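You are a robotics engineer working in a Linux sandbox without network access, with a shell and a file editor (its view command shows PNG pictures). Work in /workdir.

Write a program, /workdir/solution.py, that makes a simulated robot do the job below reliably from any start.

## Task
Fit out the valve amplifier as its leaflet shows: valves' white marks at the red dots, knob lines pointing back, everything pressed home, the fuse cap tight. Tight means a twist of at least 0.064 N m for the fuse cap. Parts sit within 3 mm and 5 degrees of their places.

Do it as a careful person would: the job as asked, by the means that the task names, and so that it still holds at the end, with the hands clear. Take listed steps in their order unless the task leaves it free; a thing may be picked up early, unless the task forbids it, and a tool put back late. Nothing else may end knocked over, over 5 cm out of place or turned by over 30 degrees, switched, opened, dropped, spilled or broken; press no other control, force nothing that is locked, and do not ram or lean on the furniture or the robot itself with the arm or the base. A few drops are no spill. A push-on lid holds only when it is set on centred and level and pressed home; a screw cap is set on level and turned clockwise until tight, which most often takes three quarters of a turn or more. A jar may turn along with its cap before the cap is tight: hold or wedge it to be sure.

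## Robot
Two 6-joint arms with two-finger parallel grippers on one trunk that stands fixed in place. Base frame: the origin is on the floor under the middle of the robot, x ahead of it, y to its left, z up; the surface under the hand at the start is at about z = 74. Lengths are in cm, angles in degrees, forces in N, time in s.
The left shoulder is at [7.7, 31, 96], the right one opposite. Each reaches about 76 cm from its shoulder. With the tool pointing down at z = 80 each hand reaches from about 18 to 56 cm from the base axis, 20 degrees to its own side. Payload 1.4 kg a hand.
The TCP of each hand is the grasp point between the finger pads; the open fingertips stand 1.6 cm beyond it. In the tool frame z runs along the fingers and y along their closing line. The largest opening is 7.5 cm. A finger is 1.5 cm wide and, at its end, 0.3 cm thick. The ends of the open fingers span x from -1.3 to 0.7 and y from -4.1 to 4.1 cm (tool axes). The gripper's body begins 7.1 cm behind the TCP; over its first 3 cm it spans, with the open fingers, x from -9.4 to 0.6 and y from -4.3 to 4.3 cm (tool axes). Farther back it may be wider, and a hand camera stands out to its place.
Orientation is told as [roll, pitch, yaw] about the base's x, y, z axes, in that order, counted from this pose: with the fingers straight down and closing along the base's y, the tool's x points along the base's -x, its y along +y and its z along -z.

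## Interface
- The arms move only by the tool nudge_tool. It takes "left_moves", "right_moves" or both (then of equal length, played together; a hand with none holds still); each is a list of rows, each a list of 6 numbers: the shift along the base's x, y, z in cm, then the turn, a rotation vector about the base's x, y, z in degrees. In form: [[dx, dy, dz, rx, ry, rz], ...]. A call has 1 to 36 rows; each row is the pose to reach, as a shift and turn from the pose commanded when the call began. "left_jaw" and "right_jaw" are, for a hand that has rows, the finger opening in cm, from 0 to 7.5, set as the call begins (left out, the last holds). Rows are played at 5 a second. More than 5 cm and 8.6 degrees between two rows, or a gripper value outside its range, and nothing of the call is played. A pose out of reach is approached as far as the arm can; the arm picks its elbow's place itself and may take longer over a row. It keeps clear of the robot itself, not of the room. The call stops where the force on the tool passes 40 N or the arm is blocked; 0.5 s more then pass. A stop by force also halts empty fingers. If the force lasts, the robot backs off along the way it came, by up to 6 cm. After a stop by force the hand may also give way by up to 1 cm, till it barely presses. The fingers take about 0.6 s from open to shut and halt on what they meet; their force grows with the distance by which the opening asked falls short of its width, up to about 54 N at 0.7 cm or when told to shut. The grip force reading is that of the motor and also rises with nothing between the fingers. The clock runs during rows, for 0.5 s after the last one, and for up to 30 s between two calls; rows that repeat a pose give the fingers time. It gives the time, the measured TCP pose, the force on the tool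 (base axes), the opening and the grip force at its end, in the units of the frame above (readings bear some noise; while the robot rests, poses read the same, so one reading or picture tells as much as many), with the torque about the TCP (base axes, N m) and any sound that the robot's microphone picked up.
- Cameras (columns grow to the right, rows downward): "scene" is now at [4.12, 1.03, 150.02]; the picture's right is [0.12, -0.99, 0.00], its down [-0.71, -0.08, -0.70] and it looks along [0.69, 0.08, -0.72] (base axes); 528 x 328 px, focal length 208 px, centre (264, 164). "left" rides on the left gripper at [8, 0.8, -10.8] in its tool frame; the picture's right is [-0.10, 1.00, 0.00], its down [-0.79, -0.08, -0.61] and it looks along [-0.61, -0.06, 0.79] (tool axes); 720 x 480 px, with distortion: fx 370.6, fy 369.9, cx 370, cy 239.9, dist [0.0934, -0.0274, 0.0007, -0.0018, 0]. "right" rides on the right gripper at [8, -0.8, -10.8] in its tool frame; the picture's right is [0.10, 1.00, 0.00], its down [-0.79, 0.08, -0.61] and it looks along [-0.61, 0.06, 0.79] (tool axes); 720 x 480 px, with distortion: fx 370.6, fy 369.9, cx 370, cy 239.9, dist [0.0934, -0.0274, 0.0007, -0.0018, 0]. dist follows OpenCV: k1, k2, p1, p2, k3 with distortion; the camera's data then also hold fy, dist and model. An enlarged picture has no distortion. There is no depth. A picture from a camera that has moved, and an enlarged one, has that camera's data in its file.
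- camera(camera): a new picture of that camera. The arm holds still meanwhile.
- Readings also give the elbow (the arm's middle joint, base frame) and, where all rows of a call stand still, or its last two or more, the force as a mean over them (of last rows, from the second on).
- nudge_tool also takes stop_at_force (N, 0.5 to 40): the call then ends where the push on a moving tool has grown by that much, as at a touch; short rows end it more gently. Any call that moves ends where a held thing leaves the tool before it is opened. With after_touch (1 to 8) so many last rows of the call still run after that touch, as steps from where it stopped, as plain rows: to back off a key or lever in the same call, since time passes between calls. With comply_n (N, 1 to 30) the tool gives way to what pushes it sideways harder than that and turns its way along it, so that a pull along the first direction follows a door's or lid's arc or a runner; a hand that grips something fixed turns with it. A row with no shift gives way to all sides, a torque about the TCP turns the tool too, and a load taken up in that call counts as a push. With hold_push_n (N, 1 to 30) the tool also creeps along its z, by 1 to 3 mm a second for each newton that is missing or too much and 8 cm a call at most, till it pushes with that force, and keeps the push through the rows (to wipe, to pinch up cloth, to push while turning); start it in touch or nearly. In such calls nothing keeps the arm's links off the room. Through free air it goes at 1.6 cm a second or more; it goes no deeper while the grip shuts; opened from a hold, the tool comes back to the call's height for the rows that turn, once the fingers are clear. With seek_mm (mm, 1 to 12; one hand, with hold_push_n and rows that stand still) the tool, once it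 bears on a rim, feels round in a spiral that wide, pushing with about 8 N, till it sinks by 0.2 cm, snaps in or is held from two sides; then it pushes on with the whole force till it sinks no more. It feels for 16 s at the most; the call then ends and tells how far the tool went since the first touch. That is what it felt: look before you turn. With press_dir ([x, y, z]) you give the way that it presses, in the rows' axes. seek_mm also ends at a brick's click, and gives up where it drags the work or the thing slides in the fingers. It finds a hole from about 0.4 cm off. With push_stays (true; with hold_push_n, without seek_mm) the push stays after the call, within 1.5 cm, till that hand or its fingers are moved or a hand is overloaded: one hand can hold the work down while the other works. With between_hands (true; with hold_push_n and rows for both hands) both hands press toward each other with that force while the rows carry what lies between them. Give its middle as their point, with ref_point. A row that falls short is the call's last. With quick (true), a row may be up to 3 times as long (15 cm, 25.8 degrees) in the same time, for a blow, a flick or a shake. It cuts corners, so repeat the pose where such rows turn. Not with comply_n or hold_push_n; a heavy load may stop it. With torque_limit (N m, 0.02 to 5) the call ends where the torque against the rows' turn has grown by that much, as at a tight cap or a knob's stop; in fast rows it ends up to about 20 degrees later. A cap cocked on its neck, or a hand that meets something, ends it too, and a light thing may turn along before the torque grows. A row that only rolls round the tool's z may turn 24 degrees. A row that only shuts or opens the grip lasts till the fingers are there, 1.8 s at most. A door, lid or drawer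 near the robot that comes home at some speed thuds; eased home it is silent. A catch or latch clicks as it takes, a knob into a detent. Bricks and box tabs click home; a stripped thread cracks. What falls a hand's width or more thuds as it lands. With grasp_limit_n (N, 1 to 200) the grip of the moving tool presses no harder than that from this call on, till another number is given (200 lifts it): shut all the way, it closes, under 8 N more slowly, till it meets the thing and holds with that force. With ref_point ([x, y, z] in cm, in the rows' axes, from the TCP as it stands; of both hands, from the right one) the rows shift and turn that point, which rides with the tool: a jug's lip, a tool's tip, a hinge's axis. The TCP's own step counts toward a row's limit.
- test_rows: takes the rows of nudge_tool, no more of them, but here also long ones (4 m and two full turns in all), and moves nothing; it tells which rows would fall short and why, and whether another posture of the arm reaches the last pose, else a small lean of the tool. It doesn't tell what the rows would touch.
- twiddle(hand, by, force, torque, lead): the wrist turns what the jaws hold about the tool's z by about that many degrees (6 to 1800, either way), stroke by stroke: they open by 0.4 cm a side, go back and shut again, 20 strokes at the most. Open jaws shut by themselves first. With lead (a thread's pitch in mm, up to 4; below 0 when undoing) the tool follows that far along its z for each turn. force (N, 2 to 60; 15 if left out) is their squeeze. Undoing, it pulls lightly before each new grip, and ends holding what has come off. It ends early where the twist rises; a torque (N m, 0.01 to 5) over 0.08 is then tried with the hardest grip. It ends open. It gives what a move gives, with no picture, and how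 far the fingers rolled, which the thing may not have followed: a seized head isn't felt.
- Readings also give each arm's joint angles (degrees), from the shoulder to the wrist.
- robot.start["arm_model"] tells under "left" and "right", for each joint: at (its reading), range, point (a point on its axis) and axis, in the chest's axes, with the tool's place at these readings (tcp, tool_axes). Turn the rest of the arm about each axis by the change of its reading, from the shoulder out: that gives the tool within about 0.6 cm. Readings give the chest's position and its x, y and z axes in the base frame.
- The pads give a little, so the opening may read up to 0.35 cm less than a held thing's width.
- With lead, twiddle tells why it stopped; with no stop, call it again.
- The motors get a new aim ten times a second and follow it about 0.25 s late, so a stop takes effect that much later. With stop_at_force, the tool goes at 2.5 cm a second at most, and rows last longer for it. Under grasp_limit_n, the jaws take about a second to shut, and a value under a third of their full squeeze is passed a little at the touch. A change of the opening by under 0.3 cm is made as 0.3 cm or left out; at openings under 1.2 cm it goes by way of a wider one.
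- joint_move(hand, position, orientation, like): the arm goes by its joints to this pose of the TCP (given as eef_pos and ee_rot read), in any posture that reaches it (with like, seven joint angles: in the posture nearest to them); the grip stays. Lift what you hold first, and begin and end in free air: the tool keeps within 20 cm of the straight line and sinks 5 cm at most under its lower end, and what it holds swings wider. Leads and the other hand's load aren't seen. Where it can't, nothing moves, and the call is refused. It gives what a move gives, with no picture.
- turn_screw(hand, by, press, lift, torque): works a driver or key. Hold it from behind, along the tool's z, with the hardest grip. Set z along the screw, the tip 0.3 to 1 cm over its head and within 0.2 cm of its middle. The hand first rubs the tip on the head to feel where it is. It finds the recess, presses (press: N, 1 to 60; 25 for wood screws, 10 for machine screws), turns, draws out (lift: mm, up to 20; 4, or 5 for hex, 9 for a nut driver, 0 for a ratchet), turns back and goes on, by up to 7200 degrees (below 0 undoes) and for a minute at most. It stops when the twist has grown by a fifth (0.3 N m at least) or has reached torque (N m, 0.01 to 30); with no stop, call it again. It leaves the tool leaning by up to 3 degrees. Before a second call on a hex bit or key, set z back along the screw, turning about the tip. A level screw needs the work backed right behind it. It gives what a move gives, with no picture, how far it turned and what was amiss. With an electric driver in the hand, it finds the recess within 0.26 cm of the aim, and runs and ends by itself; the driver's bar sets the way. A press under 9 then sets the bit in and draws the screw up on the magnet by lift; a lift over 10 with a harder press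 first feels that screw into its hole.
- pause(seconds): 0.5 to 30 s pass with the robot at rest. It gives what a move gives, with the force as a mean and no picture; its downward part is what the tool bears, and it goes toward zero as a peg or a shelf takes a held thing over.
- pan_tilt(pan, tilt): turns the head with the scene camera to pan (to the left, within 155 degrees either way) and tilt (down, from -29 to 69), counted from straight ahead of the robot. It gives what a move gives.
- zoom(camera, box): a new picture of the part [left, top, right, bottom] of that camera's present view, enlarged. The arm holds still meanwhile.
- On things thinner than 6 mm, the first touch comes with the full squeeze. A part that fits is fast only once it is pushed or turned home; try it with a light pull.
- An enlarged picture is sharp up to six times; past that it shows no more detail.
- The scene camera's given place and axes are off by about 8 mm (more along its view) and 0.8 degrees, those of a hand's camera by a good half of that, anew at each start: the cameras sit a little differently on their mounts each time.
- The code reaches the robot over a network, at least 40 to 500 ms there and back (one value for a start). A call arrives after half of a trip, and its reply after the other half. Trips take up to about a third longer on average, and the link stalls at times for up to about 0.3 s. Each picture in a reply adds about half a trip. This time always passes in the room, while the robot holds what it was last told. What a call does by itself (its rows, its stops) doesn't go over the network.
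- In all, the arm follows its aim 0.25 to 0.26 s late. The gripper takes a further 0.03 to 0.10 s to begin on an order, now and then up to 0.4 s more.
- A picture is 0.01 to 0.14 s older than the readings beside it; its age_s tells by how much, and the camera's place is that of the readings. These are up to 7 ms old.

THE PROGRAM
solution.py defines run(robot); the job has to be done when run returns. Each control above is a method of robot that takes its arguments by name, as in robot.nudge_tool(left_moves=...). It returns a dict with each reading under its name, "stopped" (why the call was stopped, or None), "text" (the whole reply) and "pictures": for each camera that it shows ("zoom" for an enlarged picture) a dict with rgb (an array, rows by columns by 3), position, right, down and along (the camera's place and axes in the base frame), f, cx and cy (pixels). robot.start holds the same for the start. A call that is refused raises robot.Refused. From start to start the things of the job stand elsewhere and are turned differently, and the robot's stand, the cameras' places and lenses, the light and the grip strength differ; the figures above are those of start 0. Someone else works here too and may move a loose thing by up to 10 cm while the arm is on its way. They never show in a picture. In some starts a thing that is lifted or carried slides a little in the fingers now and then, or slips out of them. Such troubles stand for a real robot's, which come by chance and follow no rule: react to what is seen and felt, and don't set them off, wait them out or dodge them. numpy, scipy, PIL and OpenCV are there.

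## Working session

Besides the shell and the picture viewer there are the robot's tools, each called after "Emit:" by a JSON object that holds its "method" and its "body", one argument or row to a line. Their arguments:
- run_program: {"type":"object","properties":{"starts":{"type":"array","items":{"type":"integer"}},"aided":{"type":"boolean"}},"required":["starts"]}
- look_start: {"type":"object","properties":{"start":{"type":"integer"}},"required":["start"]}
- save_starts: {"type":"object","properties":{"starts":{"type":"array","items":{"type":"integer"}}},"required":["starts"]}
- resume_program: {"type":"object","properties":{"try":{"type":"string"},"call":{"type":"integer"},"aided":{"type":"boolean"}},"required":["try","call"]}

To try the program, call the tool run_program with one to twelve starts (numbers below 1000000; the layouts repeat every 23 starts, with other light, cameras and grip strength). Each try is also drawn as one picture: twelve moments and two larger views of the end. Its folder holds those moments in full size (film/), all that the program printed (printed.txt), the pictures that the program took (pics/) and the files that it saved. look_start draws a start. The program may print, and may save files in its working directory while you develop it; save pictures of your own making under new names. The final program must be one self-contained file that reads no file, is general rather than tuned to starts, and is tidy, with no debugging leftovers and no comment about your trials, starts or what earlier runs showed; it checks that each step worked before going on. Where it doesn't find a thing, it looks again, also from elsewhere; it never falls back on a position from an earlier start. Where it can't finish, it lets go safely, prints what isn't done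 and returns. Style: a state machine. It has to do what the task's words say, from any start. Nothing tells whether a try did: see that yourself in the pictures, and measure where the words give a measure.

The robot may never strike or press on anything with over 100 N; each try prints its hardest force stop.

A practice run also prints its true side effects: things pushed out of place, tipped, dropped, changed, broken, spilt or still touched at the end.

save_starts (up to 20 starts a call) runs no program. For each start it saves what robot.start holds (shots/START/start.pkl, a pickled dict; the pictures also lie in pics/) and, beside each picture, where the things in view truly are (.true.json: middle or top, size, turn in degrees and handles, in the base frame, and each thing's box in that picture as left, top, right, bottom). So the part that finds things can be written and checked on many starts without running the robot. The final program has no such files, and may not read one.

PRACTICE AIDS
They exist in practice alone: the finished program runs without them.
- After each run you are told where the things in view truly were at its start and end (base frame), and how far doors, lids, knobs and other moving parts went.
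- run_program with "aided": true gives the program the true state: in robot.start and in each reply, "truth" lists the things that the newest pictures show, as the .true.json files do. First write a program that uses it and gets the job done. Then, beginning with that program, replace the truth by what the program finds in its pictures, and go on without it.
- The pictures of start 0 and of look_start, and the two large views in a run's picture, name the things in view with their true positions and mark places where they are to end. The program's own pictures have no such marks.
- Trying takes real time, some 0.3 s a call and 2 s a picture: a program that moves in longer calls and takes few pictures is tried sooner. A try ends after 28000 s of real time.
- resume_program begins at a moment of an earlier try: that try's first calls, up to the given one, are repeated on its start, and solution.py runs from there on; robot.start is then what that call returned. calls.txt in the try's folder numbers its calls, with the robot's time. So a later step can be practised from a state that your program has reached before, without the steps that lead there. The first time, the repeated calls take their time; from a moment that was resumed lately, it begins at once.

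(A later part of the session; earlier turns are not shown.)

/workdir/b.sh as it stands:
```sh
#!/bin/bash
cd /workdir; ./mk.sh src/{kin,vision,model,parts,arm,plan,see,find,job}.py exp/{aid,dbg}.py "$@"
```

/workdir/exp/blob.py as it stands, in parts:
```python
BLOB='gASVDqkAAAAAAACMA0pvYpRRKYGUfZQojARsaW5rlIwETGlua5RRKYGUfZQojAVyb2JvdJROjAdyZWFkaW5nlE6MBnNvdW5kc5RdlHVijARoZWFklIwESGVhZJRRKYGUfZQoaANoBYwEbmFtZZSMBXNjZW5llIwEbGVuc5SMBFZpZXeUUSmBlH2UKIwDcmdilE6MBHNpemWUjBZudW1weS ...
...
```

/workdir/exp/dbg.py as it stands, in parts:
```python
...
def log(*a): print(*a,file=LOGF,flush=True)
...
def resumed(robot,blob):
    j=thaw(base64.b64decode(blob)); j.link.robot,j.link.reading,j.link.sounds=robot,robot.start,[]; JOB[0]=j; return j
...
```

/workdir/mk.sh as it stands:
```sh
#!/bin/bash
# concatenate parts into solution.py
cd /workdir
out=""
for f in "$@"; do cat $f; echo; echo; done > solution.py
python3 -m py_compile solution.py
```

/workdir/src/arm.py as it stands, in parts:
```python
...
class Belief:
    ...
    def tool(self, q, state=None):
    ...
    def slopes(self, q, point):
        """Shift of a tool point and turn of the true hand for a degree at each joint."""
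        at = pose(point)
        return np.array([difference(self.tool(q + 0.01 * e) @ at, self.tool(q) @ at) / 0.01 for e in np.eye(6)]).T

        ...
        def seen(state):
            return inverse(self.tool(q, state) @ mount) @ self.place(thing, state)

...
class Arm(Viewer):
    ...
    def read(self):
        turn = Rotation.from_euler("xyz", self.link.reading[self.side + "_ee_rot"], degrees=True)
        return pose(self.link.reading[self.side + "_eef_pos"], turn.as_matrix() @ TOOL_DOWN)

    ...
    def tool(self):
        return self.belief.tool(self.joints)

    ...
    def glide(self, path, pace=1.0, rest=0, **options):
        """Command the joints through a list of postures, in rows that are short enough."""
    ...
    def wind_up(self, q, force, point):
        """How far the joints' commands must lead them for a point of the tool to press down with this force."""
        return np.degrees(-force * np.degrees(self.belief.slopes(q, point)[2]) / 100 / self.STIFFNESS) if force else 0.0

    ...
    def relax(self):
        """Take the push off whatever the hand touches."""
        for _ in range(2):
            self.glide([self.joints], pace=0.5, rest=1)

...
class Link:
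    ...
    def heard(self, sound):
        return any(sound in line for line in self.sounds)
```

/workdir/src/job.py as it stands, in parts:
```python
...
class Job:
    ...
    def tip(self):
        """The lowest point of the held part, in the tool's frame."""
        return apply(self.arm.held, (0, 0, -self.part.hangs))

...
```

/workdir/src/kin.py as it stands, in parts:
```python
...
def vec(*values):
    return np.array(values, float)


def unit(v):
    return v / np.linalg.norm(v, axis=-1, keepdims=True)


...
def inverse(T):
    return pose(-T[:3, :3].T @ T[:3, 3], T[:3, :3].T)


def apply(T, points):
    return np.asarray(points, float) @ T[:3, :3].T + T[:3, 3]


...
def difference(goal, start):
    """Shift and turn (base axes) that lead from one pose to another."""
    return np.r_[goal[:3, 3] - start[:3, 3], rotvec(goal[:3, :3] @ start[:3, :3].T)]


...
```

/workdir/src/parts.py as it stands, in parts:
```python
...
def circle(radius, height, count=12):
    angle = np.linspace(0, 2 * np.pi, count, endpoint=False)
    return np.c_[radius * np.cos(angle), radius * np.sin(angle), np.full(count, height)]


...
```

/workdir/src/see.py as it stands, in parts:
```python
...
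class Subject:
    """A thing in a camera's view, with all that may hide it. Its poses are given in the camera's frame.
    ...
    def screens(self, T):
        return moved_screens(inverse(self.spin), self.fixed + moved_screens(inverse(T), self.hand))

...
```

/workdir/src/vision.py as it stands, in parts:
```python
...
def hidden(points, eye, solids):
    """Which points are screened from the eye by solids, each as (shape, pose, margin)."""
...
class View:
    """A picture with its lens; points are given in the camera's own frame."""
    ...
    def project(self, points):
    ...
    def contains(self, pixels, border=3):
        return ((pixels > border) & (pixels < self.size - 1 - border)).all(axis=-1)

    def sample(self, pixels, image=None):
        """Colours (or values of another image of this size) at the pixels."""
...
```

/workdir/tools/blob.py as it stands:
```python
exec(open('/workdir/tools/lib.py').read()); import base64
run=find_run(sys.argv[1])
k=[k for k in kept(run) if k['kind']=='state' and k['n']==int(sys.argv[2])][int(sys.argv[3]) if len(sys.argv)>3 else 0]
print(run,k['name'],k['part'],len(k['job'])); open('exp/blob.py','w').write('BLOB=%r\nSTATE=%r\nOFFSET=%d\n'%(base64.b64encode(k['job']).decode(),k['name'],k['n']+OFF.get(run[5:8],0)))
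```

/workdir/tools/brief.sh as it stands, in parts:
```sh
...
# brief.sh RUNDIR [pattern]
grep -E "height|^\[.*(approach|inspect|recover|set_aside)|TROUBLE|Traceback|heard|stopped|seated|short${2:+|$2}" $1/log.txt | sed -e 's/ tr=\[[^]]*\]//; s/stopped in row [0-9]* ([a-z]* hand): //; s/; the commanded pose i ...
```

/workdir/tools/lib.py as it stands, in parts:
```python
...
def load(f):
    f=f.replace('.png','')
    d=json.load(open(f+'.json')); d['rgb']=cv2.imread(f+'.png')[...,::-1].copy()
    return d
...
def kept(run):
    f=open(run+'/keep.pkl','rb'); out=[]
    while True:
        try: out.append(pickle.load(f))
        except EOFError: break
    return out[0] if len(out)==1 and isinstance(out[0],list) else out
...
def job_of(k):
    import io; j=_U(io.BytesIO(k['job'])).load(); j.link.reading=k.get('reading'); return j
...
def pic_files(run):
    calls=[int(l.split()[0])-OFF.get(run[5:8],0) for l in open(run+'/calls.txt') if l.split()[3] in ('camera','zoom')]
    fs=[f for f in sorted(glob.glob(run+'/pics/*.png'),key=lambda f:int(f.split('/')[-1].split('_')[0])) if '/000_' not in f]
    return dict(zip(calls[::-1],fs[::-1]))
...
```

```bash
cd /workdir && cat > exp/p1.py <<'E'
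def wind(arm,q,F,point):
    return np.degrees(np.degrees(arm.belief.slopes(q,point)[:3]).T@vec(*F)/100/arm.STIFFNESS)
def run(robot):
    j=resumed(robot,BLOB); arm=j.arm
    q=arm.joints; tip=j.tip(); grip=vec(*j.part.pad); side=arm.tool[:3,1]
    def push(force,lat,pace=0.4):
        log('FORCE',force,lat)
        try: arm.glide([q+wind(arm,q,(0,0,-force),tip)+wind(arm,q,lat*side,grip)],pace=pace,rest=1)
        except Stopped as e: log(e)
        log('     dq',arm.joints-q,'lag %.1f'%np.linalg.norm(difference(arm.command,arm.read)[:3]),'F',arm.force)
    for force,lat in ((6,0),(10,0),(14,0),(18,0),(20,0),(20,-2),(20,-4),(20,0),(20,2),(20,4),(20,0),(20,-3),(20,0)):
        push(force,lat)
        if j.link.heard('snap'): return
    for force in (25,30,35):
        push(force,0,1.3); arm.relax()
        if j.link.heard('snap'): return
        push(20,0)
E
./b.sh exp/blob.py exp/p1.py
```

```text
(no output)
```

Emit:
{"method": "resume_program", "body": {
  "try": "034_start50",
  "call": 54,
  "aided": true
}}

```text
start 50: the program ran to its end; ended at 118 s after 30 calls; force stops 0; side effects: amp rectifier is still touched; picture: runs/036_start50/film.png
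truly, at the start (base frame, cm): small driver valve middle [52.9, -26.5, 79.0], turned -36.0 degrees; black output valve middle [51.8, -19.4, 79.9], turned -51.0 degrees; black output valve middle [60.0, -25.4, 79.9], turned -121.0 degrees; red rectifier valve middle [58.9, -18.3, 79.6], turned -101.0 degrees; valve shield middle [62.4, 21.6, 78.8], turned -106.0 degrees; fuse cap middle [35.5, 20.9, 75.1], turned -111.0 degrees; large knob middle [41.4, 12.5, 74.9], turned -23.0 degrees; small knob middle [42.7, -26.0, 74.9], turned -137.0 degrees; valve amplifier middle [54.0, 2.0, 79.7], turned -90.0 degrees; black key middle [48.2, 34.0, 75.3], turned -89.0 degrees; white f key middle [50.7, 39.0, 74.8], turned -91.0 degrees; black key middle [60.0, 34.0, 75.3], turned -88.0 degrees
truly, at the end (base frame, cm): small driver valve middle [52.9, -26.5, 79.0], turned -36.0 degrees; black output valve middle [51.8, -19.4, 79.9], turned -51.0 degrees; black output valve middle [60.0, -25.4, 79.9], turned -121.0 degrees; red rectifier valve middle [53.8, -6.8, 84.6], turned -90.0 degrees; valve shield middle [62.4, 21.6, 78.8], turned -106.0 degrees; fuse cap middle [35.5, 20.9, 75.1], turned -111.0 degrees; large knob middle [41.4, 12.5, 74.9], turned -23.0 degrees; small knob middle [42.7, -26.0, 74.9], turned -137.0 degrees; valve amplifier middle [54.0, 2.0, 79.7], turned -90.0 degrees; valve block middle [55.9, -22.4, 75.0], turned -81.0 degrees; white high c key middle [50.7, 44.4, 74.8], turned -91.0 degrees; white d key middle [50.7, 49.8, 74.8], turned -92.0 degrees; white f key middle [50.7, 39.0, 74.8], turned -91.0 degrees; black key middle [48.2, 34.0, 75.3], turned -89.0 degrees; white a key middle [50.7, 55.2, 74.8], turned -92.0 degrees; amplifier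 leaflet middle [80.8, 9.9, 87.3], turned -79.0 degrees
```

```bash
cd /workdir && sed -e 's/; the commanded pose is now the measured one//; s/  */ /g; s/ Mz=[^ ]* o=[^ ]*//' runs/036_start50/log.txt | cut -c1-190
```

```text
FORCE 6 0
 #55 nudge3 t=65 off=[-0.22 0.08 0.95 0.15 0.36 0.39] tr=[-0.03 2.17 1.48 3.27 0.07 0.08] Fz=6 T(53.8, -6.9, 85.5)/0/0 
 dq [ 0.03 0.04 -0.01 0.16 -0.13 -0.12] lag 4.1 F [0.2 1.3 5.7]
FORCE 10 0
 #56 nudge4 t=66 off=[-0.31 0.02 0.54 0.12 0.46 0.39] tr=[-0. 3.52 1.74 6.3 0.06 0.06] Fz=8 T(53.8, -6.9, 85.2)/0/0 
 dq [ 0. 0.16 0.71 -0.58 -0.16 -0.13] lag 6.5 F [1.41 0.75 7.65]
FORCE 14 0
 #57 nudge4 t=68 off=[-0.54 -0.06 0.31 -0.02 0.94 0.29] tr=[-0.01 4.89 2.54 8.37 0.03 -0.1 ] Fz=11 T(53.8, -6.9, 85.1)/0/0 
 dq [ 0.01 0.26 0.89 -0.36 -0.16 0. ] lag 8.8 F [ 0.49 0.76 10.6 ]
FORCE 18 0
 #58 nudge4 t=69 off=[-0.63 -0.06 0.12 -0.18 1.21 0.13] tr=[-0.09 6.09 3.66 10.46 -0.17 -0.31] Fz=15 T(53.8, -6.9, 85.0)/0/0 
 dq [ 0.09 0.54 0.74 -0.17 0. 0.18] lag 11.3 F [ 0.64 0.51 14.84]
FORCE 20 0
 #59 nudge3 t=71 off=[-0.02 0.2 0.6 0.41 0.03 0.01] tr=[-0.06 6.93 4.58 12.39 -0.22 -0.41] Fz=16 T(53.9, -6.9, 85.0)/0/2 stopped in row 3 (right hand): the arm was blocked
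 #60 joint0 t=72 off=[ 0. 0.24 0.66 0.44 -0.06 0.01] tr=[-0.04 0.06 0.02 0.02 -0.04 -0.02] Fz=1 T(53.9, -6.9, 85.0)/0/2 
the right arm stopped in row 3 (right hand): the arm was blocked
 dq [ 0.1 0.38 0.29 -0.97 0.08 0.29] lag 0.1 F [2. 1.5 1.4]
FORCE 20 -2
 #61 nudge12 t=76 off=[ 0.09 0.21 0.51 0.55 -0.14 0.17] tr=[-0.74 6.89 4.48 13.15 1.85 -0.74] Fz=1 T(54.0, -6.8, 85.0)/0/2 stopped in row 12 (right hand): the arm was blocked
 #62 joint0 t=76 off=[ 0.09 0.24 0.54 0.55 -0.14 0.17] tr=[-0.03 -0.01 0.09 -0.08 -0.02 -0.03] Fz=2 T(54.0, -6.8, 85.0)/0/2 
the right arm stopped in row 12 (right hand): the arm was blocked
 dq [ 0. 0.52 0.38 -1.33 -0.12 0.12] lag 0.0 F [-1.5 -0.1 1.5]
FORCE 20 -4
 #63 nudge12 t=80 off=[ 0.13 0.16 0.52 0.62 -0.12 0.03] tr=[-1.42 6.91 4.58 13.44 3.78 -1.34] Fz=2 T(54.0, -6.8, 85.0)/0/2 stopped in row 12 (right hand): the arm was blocked
 #64 joint0 t=81 off=[ 0.07 0.28 0.54 0.62 -0.12 0.13] tr=[-0.15 0.02 0.02 -0.04 -0.03 -0.04] Fz=0 T(54.0, -6.8, 85.0)/0/2 
the right arm stopped in row 12 (right hand): the arm was blocked
 dq [ 0.04 0.51 0.4 -1.34 -0.14 0.23] lag 0.1 F [-3.9 -1.7 0.2]
FORCE 20 0
 #65 nudge12 t=84 off=[ 0.07 0.29 0.53 0.6 -0.02 0.22] tr=[-0.02 6.74 4.68 12.61 0.04 -0.29] Fz=2 T(54.0, -6.8, 85.0)/0/2 stopped in row 12 (right hand): the arm was blocked
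 #66 joint0 t=85 off=[ 0.09 0.29 0.56 0.62 -0.12 0.13] tr=[-0.01 0.08 -0.08 0.1 -0.08 -0.08] Fz=1 T(54.0, -6.8, 85.0)/0/2 
the right arm stopped in row 12 (right hand): the arm was blocked
 dq [ 0.04 0.55 0.29 -1.27 -0.14 0.23] lag 0.0 F [-0.6 0.3 1. ]
FORCE 20 2
 #67 nudge12 t=89 off=[ 0.02 0.45 0.55 0.78 -0.07 0.34] tr=[ 0.62 6.79 4.47 12.49 -1.74 0.13] Fz=16 T(54.0, -6.8, 85.0)/0/2 stopped in row 12 (right hand): the arm was blocked
 #68 joint0 t=90 off=[ 0.05 0.39 0.57 0.81 -0.17 0.24] tr=[ 0.06 0.09 -0.13 0.14 -0.04 -0.02] Fz=-1 T(54.0, -6.8, 85.0)/0/2 
the right arm stopped in row 12 (right hand): the arm was blocked
 dq [ 0.08 0.45 0.49 -1.5 -0.3 0.25] lag 0.1 F [ 0.2 -0.1 -0.7]
FORCE 20 4
 #69 nudge11 t=93 off=[-0.66 0.61 0.01 0.84 1.2 0.92] tr=[ 1.19 6.52 4. 11.71 -2.92 0.6 ] Fz=16 T(53.9, -6.8, 85.0)/0/2 
 dq [ 0.34 0.77 0.77 -0.89 -1.06 0.26] lag 12.4 F [ 2.1 -0.2 16.2]
FORCE 20 0
 #70 nudge4 t=95 off=[0.01 0.44 0.48 1.06 0.12 0.28] tr=[-0. 6.75 4.51 12.83 0.47 -0.51] Fz=17 T(53.9, -6.8, 85.0)/0/2 stopped in row 4 (right hand): the arm was blocked
 #71 joint0 t=96 off=[0.04 0.42 0.5 1.06 0.12 0.18] tr=[ 0.02 -0.03 0.1 -0.07 -0.04 -0.06] Fz=0 T(53.9, -6.8, 85.0)/0/2 
the right arm stopped in row 4 (right hand): the arm was blocked
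 dq [-0.02 0.64 0.28 -1.32 -0.61 0.43] lag 0.0 F [-3.7 -0.8 0.3]
FORCE 20 -3
 #72 nudge12 t=99 off=[0.05 0.34 0.5 1.16 0.04 0.04] tr=[-1.02 6.93 4.38 13.49 3.3 -1.39] Fz=3 T(53.9, -6.8, 85.0)/0/2 stopped in row 12 (right hand): the arm was blocked
 #73 joint0 t=100 off=[-0.03 0.49 0.51 1.16 0.04 0.24] tr=[-0.18 0.02 -0.01 -0.01 0.01 0.02] Fz=1 T(53.9, -6.8, 85.0)/0/2 
the right arm stopped in row 12 (right hand): the arm was blocked
 dq [ 0.05 0.47 0.6 -1.58 -0.65 0.48] lag 0.2 F [-3.6 -1.5 1.1]
FORCE 20 0
 #74 nudge12 t=104 off=[-0.03 0.48 0.5 1.13 0.14 0.13] tr=[-0.05 6.82 4.43 12.84 0.42 -0.71] Fz=3 T(53.9, -6.8, 85.0)/0/2 stopped in row 12 (right hand): the arm was blocked
 #75 joint0 t=104 off=[-0.02 0.47 0.53 1.13 0.14 0.13] tr=[ 0.02 0.01 0.05 -0.06 0.01 0.01] Fz=1 T(53.9, -6.8, 85.0)/0/2 
the right arm stopped in row 12 (right hand): the arm was blocked
 dq [ 0.03 0.53 0.4 -1.34 -0.62 0.55] lag 0.0 F [-0.3 -0.5 1. ]
FORCE 25 0
 #76 nudge6 t=107 off=[-0.1 0.5 0.46 1.03 0.53 0.13] tr=[-0.07 8.37 6.24 15.01 0.42 -0.81] Fz=4 T(53.9, -6.8, 85.0)/0/2 stopped in row 6 (right hand): the arm was blocked
 #77 joint0 t=108 off=[-0.06 0.47 0.51 1.03 0.53 0.03] tr=[ 0.04 -0.02 0.15 -0.14 -0.03 -0.05] Fz=0 T(53.9, -6.8, 85.0)/0/2 
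the right arm stopped in row 6 (right hand): the arm was blocked
 dq [ 0.03 0.85 -0.28 -0.58 -0.62 0.67] lag 0.1 F [-2. -1. 0.1]
 #78 nudge2 t=109 off=[-0.06 0.45 0.53 1.03 0.53 0.03] tr=[ 0.02 0.03 -0.01 -0.02 0.01 0.02] Fz=1 T(53.9, -6.8, 85.0)/0/2 
 #79 nudge2 t=110 off=[-0.06 0.44 0.54 1.03 0.53 0.03] tr=[ 0.01 0.02 -0.01 -0.01 0.01 0.01] Fz=0 T(53.9, -6.8, 85.0)/0/2 
FORCE 20 0
 #80 nudge11 t=113 off=[-0.64 0.24 -0.07 0.39 1.6 0.18] tr=[-0.11 6.33 4.6 11.53 0.39 -0.68] Fz=18 T(53.9, -6.8, 85.0)/0/2 
 dq [ 0.11 1.03 0.29 -0.1 -0.58 0.54] lag 12.5 F [ 3.8 0.7 17.6]
FORCE 30 0
 #81 nudge3 t=115 off=[-0.38 0.42 -0.16 0.94 1.14 -0.12] tr=[-0.08 9.86 6.84 18.26 0.38 -1.16] Fz=5 T(53.8, -6.8, 84.6)/0/1 stopped in row 3 (right hand): the arm was blocked heard: snap
 #82 joint0 t=115 off=[-0.31 0.41 -0.03 0.97 1.04 -0.12] tr=[ 0.04 0.05 0.17 -0.13 0.01 0.04] Fz=0 T(53.8, -6.8, 84.6)/0/1 
the right arm stopped in row 3 (right hand): the arm was blocked
 dq [ 0.05 1.13 0.33 -0.98 -0.66 0.9 ] lag 0.1 F [0.3 0.4 0.5]
 #83 nudge2 t=116 off=[-0.3 0.39 -0.04 0.97 1.04 -0.22] tr=[ 0.02 0. -0.03 0.02 -0.04 -0.06] Fz=-0 T(53.8, -6.8, 84.6)/0/1 
 #84 nudge2 t=118 off=[-0.3 0.39 -0.04 0.97 1.04 -0.22] tr=[0. 0. 0. 0. 0. 0.] Fz=-1 T(53.8, -6.8, 84.6)/0/1 
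```

```bash
cd /workdir; python3 tools/blob.py 034:46 193; cat > exp/p1.py <<'E'
def run(robot):
    j=resumed(robot,BLOB); arm=j.arm
    q=arm.joints; tip=j.tip()
    def push(force,pace,rest=1):
        log('FORCE',force,arm.wind_up(q,force,tip),q+arm.wind_up(q,force,tip))
        try: arm.glide([q+arm.wind_up(q,force,tip)],pace=pace,rest=rest)
        except Stopped as e: log(e)
    for force in (24,28,32,38,46):
        push(12,0.6,0); q=arm.joints; push(force,1.3); arm.relax()
E
./b.sh exp/blob.py exp/p1.py
```

```text
runs/034_start46 press driver 43289
```

Emit:
{"method": "resume_program", "body": {
  "try": "034_start46",
  "call": 193,
  "aided": true
}}

```text
start 46: the program ran to its end; ended at 316 s after 30 calls; force stops 0; side effects: amp driver is still touched; picture: runs/037_start46/film.png
truly, at the start (base frame, cm): small driver valve middle [44.7, -25.1, 79.0], turned -37.0 degrees; black output valve middle [43.7, -18.0, 79.9], turned -52.0 degrees; black output valve middle [51.8, -24.2, 79.9], turned -122.0 degrees; red rectifier valve middle [50.8, -17.0, 79.6], turned -102.0 degrees; valve shield middle [62.6, 26.3, 78.8], turned -112.0 degrees; fuse cap middle [41.5, 24.3, 75.1], turned -111.0 degrees; large knob middle [36.9, 15.9, 74.9], turned -51.0 degrees; small knob middle [57.2, -35.2, 74.9], turned -96.0 degrees; white high c key middle [50.7, 44.4, 74.8], turned -91.0 degrees; white d key middle [50.7, 49.8, 74.8], turned -92.0 degrees; black key middle [48.2, 34.0, 75.3], turned -89.0 degrees; white f key middle [50.7, 39.0, 74.8], turned -91.0 degrees; white a key middle [50.7, 55.2, 74.8], turned -92.0 degrees; black key middle [60.0, 34.0, 75.3], turned -88.0 degrees; fuse block middle [54.7, 24.8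, 74.8], turned -90.0 degrees; valve block middle [47.8, -21.1, 75.0], turned -82.0 degrees
truly, at the end (base frame, cm): glass fuse middle [54.7, 24.8, 76.0], turned -90.0 degrees; small driver valve middle [53.9, 10.9, 83.9], turned -90.0 degrees; black output valve middle [53.8, 4.7, 84.9], turned -90.0 degrees; red rectifier valve middle [53.8, -6.9, 84.6], turned -90.0 degrees; valve shield middle [62.6, 26.3, 78.8], turned -112.0 degrees; fuse cap middle [41.5, 24.3, 75.1], turned -111.0 degrees; large knob middle [36.9, 15.9, 74.9], turned -51.0 degrees; small knob middle [57.2, -35.2, 74.9], turned -96.0 degrees; valve amplifier middle [54.0, 2.0, 79.7], turned -90.0 degrees; fuse block middle [54.7, 24.8, 74.8], turned -90.0 degrees; black key middle [48.2, 34.0, 75.3], turned -89.0 degrees; black key middle [60.0, 34.0, 75.3], turned -88.0 degrees; amplifier leaflet middle [82.8, 3.6, 87.3], turned -77.0 degrees; white f key middle [50.7, 39.0, 74.8], turned -91.0 degrees; white high c key middle [50.7, 44.4, 74.8], turned -91.0 degrees; white d key middle [50.7, 49.8, 74.8], turned -92.0 degrees
```

```bash
cd /workdir && sed -e 's/; the commanded pose is now the measured one//; s/  */ /g; s/ Mz=[^ ]* o=[^ ]*//' runs/037_start46/log.txt | grep -v "^the \|joint0" | cut -c1-190
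```

```text
FORCE 12 [-0. 5.21 3.31 9.66 -3.18 0.16] [ 46.85 61.44 63.03 24.74 116.27 18.98]
 #194 nudge5 t=273 off=[-0.09 0.08 0.59 -0.76 0.2 0.06] tr=[-0.03 4.69 3.34 10.03 -3.19 0.15] Fz=1 T(53.9, 10.9, 84.4)/0/2 stopped in row 5 (right hand): the arm was blocked
FORCE 24 [ 0. 10.42 6.61 19.28 -6.36 0.33] [ 46.8 67.04 66.51 33.88 113.04 19.1 ]
 #196 nudge7 t=276 off=[-0.24 0.03 -0.08 -0.39 0.2 0.04] tr=[-0.08 10.48 4.85 21.1 -6.26 0.05] Fz=-1 T(53.8, 10.8, 83.9)/0/1 stopped in row 7 (right hand): the arm was blocked heard: snap
 #198 nudge2 t=278 off=[-0.21 0.04 0.04 -0.3 0.12 0.13] tr=[ 0. 0.05 -0.05 0.04 0.1 0.02] Fz=0 T(53.8, 10.8, 83.9)/0/1 
 #199 nudge2 t=280 off=[-0.21 0.04 0.04 -0.3 0.12 0.13] tr=[ 0. -0. 0. -0. 0. 0.] Fz=0 T(53.8, 10.8, 83.9)/0/1 
FORCE 12 [ 0. 5.21 3.3 9.64 -3.18 0.17] [ 46.8 61.82 63.21 24.24 116.22 18.94]
 #200 nudge6 t=282 off=[-0.2 0.02 0.01 -0.17 0.48 0.05] tr=[ 0.08 5.27 1.87 11.01 -2.73 -0.3 ] Fz=1 T(53.8, 10.8, 83.9)/0/0 stopped in row 6 (right hand): the arm was blocked
FORCE 28 [ 0. 12.16 7.69 22.65 -7.16 0.19] [ 46.7 68.7 68.95 35.96 111.77 19.41]
 #202 nudge8 t=285 off=[-0.14 0.09 -0.07 0.27 -0.12 0.37] tr=[-0.02 12.62 5.99 24.78 -7.02 0.55] Fz=2 T(53.8, 10.8, 83.9)/0/0 stopped in row 8 (right hand): the arm was blocked
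 #204 nudge2 t=287 off=[-0.17 0.16 0.09 0.07 -0.07 0.53] tr=[-0. 0.05 -0.1 0.08 0.09 0.01] Fz=0 T(53.8, 10.8, 83.9)/0/1 
 #205 nudge2 t=288 off=[-0.14 0.11 0.06 0.01 -0.09 0.35] tr=[ 0.02 -0.07 0.07 -0.07 -0.16 -0.08] Fz=0 T(53.8, 10.8, 83.9)/0/1 
FORCE 12 [ 0. 5.21 3.3 9.71 -3.07 0.08] [ 46.7 61.75 64.56 23.02 115.86 19.3 ]
 #206 nudge6 t=291 off=[-0.16 0.09 0.01 -0.14 0.39 0.25] tr=[-0.02 5.12 3.3 9.97 -2.97 0.26] Fz=0 T(53.8, 10.9, 83.9)/0/1 stopped in row 6 (right hand): the arm was blocked
FORCE 32 [ 0. 13.92 8.81 26.08 -8.15 0.22] [ 46.75 70.47 70.17 39.01 110.73 19.24]
 #208 nudge9 t=294 off=[-0.17 0.13 -0.15 0.14 -0.26 0.63] tr=[-0.05 14.4 6.92 28.26 -8.06 0.68] Fz=4 T(53.8, 10.9, 83.9)/0/1 stopped in row 9 (right hand): the arm was blocked
 #210 nudge2 t=296 off=[-0.11 0.17 0.04 0.13 -0.26 0.53] tr=[ 0.02 0. -0.01 0.01 0.01 0.01] Fz=-1 T(53.8, 10.9, 83.9)/0/1 
 #211 nudge2 t=298 off=[-0.11 0.17 0.04 0.13 -0.26 0.53] tr=[0. 0. 0. 0. 0. 0.] Fz=-1 T(53.8, 10.9, 83.9)/0/1 
FORCE 12 [ 0. 5.22 3.3 9.78 -3.06 0.08] [ 46.74 61.78 64.66 22.71 115.82 19.1 ]
 #212 nudge6 t=300 off=[-0.13 0.16 0. 0.07 -0.07 0.53] tr=[-0.03 5.48 2.37 10.99 -2.96 0.4 ] Fz=1 T(53.8, 10.9, 83.9)/0/1 stopped in row 6 (right hand): the arm was blocked
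FORCE 38 [ 0. 16.55 10.5 31.43 -9.59 0.24] [ 46.76 72.86 72.75 43.18 109.18 18.93]
 #214 nudge10 t=303 off=[-0.16 0.25 -0.22 0.9 -0.98 0.67] tr=[-0.11 17.39 7.52 34.83 -9.64 0.37] Fz=6 T(53.8, 10.8, 83.9)/0/1 stopped in row 9 (right hand): the arm was blocked
 #216 nudge2 t=306 off=[ 0.06 0.19 0.04 0.66 -1.37 0.48] tr=[-0. -0.02 -0.05 0.07 -0.02 0.05] Fz=-0 T(53.9, 10.9, 83.9)/0/1 
 #217 nudge2 t=307 off=[ 0.08 0.16 0.04 0.66 -1.37 0.48] tr=[ 0.04 0.02 -0.05 0.04 0.03 0.03] Fz=0 T(53.9, 10.9, 83.9)/0/1 
FORCE 12 [ 0. 5.23 3.32 9.93 -3.03 0.08] [ 46.76 61.53 65.56 21.68 115.74 18.77]
 #218 nudge6 t=309 off=[-0.06 0.21 -0.01 0.08 -0.28 0.55] tr=[-0.04 5.13 3.3 10.23 -3.14 0.19] Fz=1 T(53.9, 10.9, 83.9)/0/2 stopped in row 6 (right hand): the arm was blocked
FORCE 46 [ 0. 20.06 12.74 38.33 -11.68 0.31] [ 46.81 76.4 75.12 49.61 107.24 18.85]
 #220 nudge12 t=313 off=[-0.12 0.27 -0.19 0.14 -1. 0.81] tr=[ -0.21 20.42 11.11 40.25 -11.92 0.73] Fz=5 T(53.9, 10.9, 83.9)/0/1 stopped in row 9 (right hand): the arm was blocked
 #222 nudge2 t=315 off=[-0.04 0.23 0.01 0.03 -1.03 0.64] tr=[ 0.06 0.02 -0. 0. 0.05 0.04] Fz=0 T(53.9, 10.9, 83.9)/0/2 
 #223 nudge2 t=316 off=[-0.02 0.17 0.01 0.03 -1.03 0.64] tr=[ 0.06 0.09 -0.17 0.1 0.05 0.04] Fz=-1 T(53.9, 10.9, 83.9)/0/2 
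```

```bash
cd /workdir; cat tools/ed.py; cat > /tmp/a.py <<'E'
exec(open('/workdir/tools/lib.py').read())
def chroma(view,T,screens):
    eye=inverse(T)[:3,3]
    points=np.concatenate([circle(1.46,z,36) for z in (0.6,1.0,1.4)])
    points=points[(unit(eye-points)*unit(points*(1,1,0))).sum(axis=1)>0.2]
    points=points[~hidden(points,eye,screens)]
    px=view.project(apply(T,points)); px=px[view.contains(px)]
    if len(px)<8: return None
    c=np.median(view.sample(px),axis=0); r,g,b=np.log(c+6)
    return len(px),r-g,b-g,c[1]
import collections
for run in sorted(glob.glob('runs/034*')):
    F=pic_files(run); out=collections.defaultdict(list); seen=set()
    for k in kept(run):
        if k.get('name') not in ('rectifier','output R','output L','driver'): continue
        if k['kind']=='sight':
            j=job_of(k); arm=j.arms[k['side']=='right']; th=[p for p in j.room.parts if p.name==k['name']][0]
            T=inverse(arm.camera)@th.place; c=chroma(View(load(F[k['ns'][0]])),T,Subject(th,T,arm,j.room).screens(T))
            if c: out[k['name'][:3]].append(c)
    for n,v in out.items():
        v=np.array(v); print(run[-7:],n,len(v),'n',v[:,0].min(),'r-g %.2f..%.2f'%(v[:,1].min(),v[:,1].max()),'b-g %.2f..%.2f'%(v[:,2].min(),v[:,2].max()),'g %.0f..%.0f'%(v[:,3].min(),v[:,3].max()))
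    K=kept(run); O={k['n']:k for k in K if k['kind']=='outlook'}
    for k in K:
        if k['kind']=='measure' and k['name']=='rectifier' and (k['n'],tuple(k['guess'][:2,3])) not in seen:
            seen.add((k['n'],tuple(k['guess'][:2,3])))
            j=job_of(k); j.link.reading=O[k['o']]['reading']; v=j.head if k['viewer']=='scene' else j.arms[k['viewer']=='right']; th=j.room.parts[0]
            T=inverse(v.camera)@k['guess']; c=chroma(View(load(F[k['n']])),T,Subject(th,T,v,j.room).screens(T))
            print('    fill',k['viewer'],k['n'],k['guess'][:2,3],None if c is None else np.array(c))
E
python3 /tmp/a.py
```

```text
class F:
    def __init__(s,p): s.p='/workdir/'+p; s.s=open(s.p).read()
    def rep(s,a,b):
        assert a in s.s,'missing: '+a
        s.s=s.s.replace(a,b); open(s.p,'w').write(s.s); return s
    def between(s,a,b,new):
        i=s.s.index(a); k=s.s.index(b,i) if b else len(s.s); s.s=s.s[:i]+new+s.s[k:]; open(s.p,'w').write(s.s); return s
start46 out 6 n 42.0 r-g 0.14..0.33 b-g -0.34..-0.25 g 11..17
start46 dri 5 n 39.0 r-g -0.16..-0.07 b-g 0.24..0.35 g 25..29
    fill scene 12 [ 44.71 -22.62] [39.   -0.09  0.33 34.62]
    fill scene 12 [ 43.69 -15.49] [39.    0.27 -0.34 22.06]
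    fill scene 12 [ 51.84 -21.6 ] [42.    0.36 -0.41 19.03]
    fill scene 12 [ 50.82 -14.47] [42.    0.95 -0.51 23.52]
start50 out 6 n 42.0 r-g 0.18..0.31 b-g -0.33..-0.23 g 12..18
start50 dri 5 n 39.0 r-g -0.20..-0.05 b-g 0.30..0.40 g 25..34
    fill scene 13 [ 54.95 -27.14] [42.   -0.15  0.34 51.87]
    fill scene 13 [ 53.83 -20.03] [41.    0.24 -0.26 30.56]
    fill scene 13 [ 62.06 -26.02] [42.    0.28 -0.33 27.  ]
    fill scene 13 [ 60.94 -18.91] [42.    0.94 -0.43 34.91]
start53 out 6 n 42.0 r-g 0.14..0.29 b-g -0.26..-0.17 g 18..25
start53 dri 5 n 39.0 r-g -0.20..-0.09 b-g 0.32..0.42 g 34..45
    fill scene 13 [ 49.7  -24.14] [39.   -0.13  0.35 45.79]
    fill scene 13 [ 48.19 -17.1 ] [42.    0.25 -0.26 28.78]
    fill scene 13 [ 56.74 -22.64] [42.    0.33 -0.37 25.89]
    fill scene 13 [ 55.23 -15.59] [42.    0.92 -0.46 29.69]
start57 rec 6 n 11.0 r-g -0.10..1.02 b-g -0.43..0.29 g 19..27
start57 out 9 n 19.0 r-g 0.19..0.37 b-g -0.40..-0.17 g 7..23
start57 dri 3 n 39.0 r-g -0.28..-0.12 b-g 0.34..0.41 g 18..19
    fill right 52 [ 13.82 -48.01] None
    fill right 52 [ 19.41 -43.47] [21.    0.35 -0.34 14.18]
    fill right 52 [ 18.36 -53.6 ] [24.    0.34 -0.54 17.52]
    fill right 52 [ 23.95 -49.06] None
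    fill right 80 [ 13.84 -47.94] [36.   -0.18  0.33 19.11]
    fill right 80 [ 19.44 -43.41] [32.    0.28 -0.25  9.33]
    fill right 80 [ 18.37 -53.54] [42.    0.26 -0.32 10.18]
    fill right 80 [ 23.97 -49.01] [31.    1.01 -0.48 12.23]
start67 rec 1 n 15.0 r-g 0.61..0.61 b-g -0.29..-0.29 g 44..44
start67 out 6 n 24.0 r-g 0.09..0.22 b-g -0.25..-0.15 g 12..21
start67 dri 5 n 39.0 r-g -0.25..-0.13 b-g 0.26..0.41 g 29..44
    fill scene 14 [ 28.67 -61.73] [42.   -0.18  0.44 30.45]
    fill scene 14 [ 32.1 -55.4] [42.    0.24 -0.25 16.02]
    fill scene 14 [ 35.01 -65.15] [42.    0.27 -0.35 15.04]
    fill scene 14 [ 38.43 -58.82] [42.    1.01 -0.39 18.76]
```

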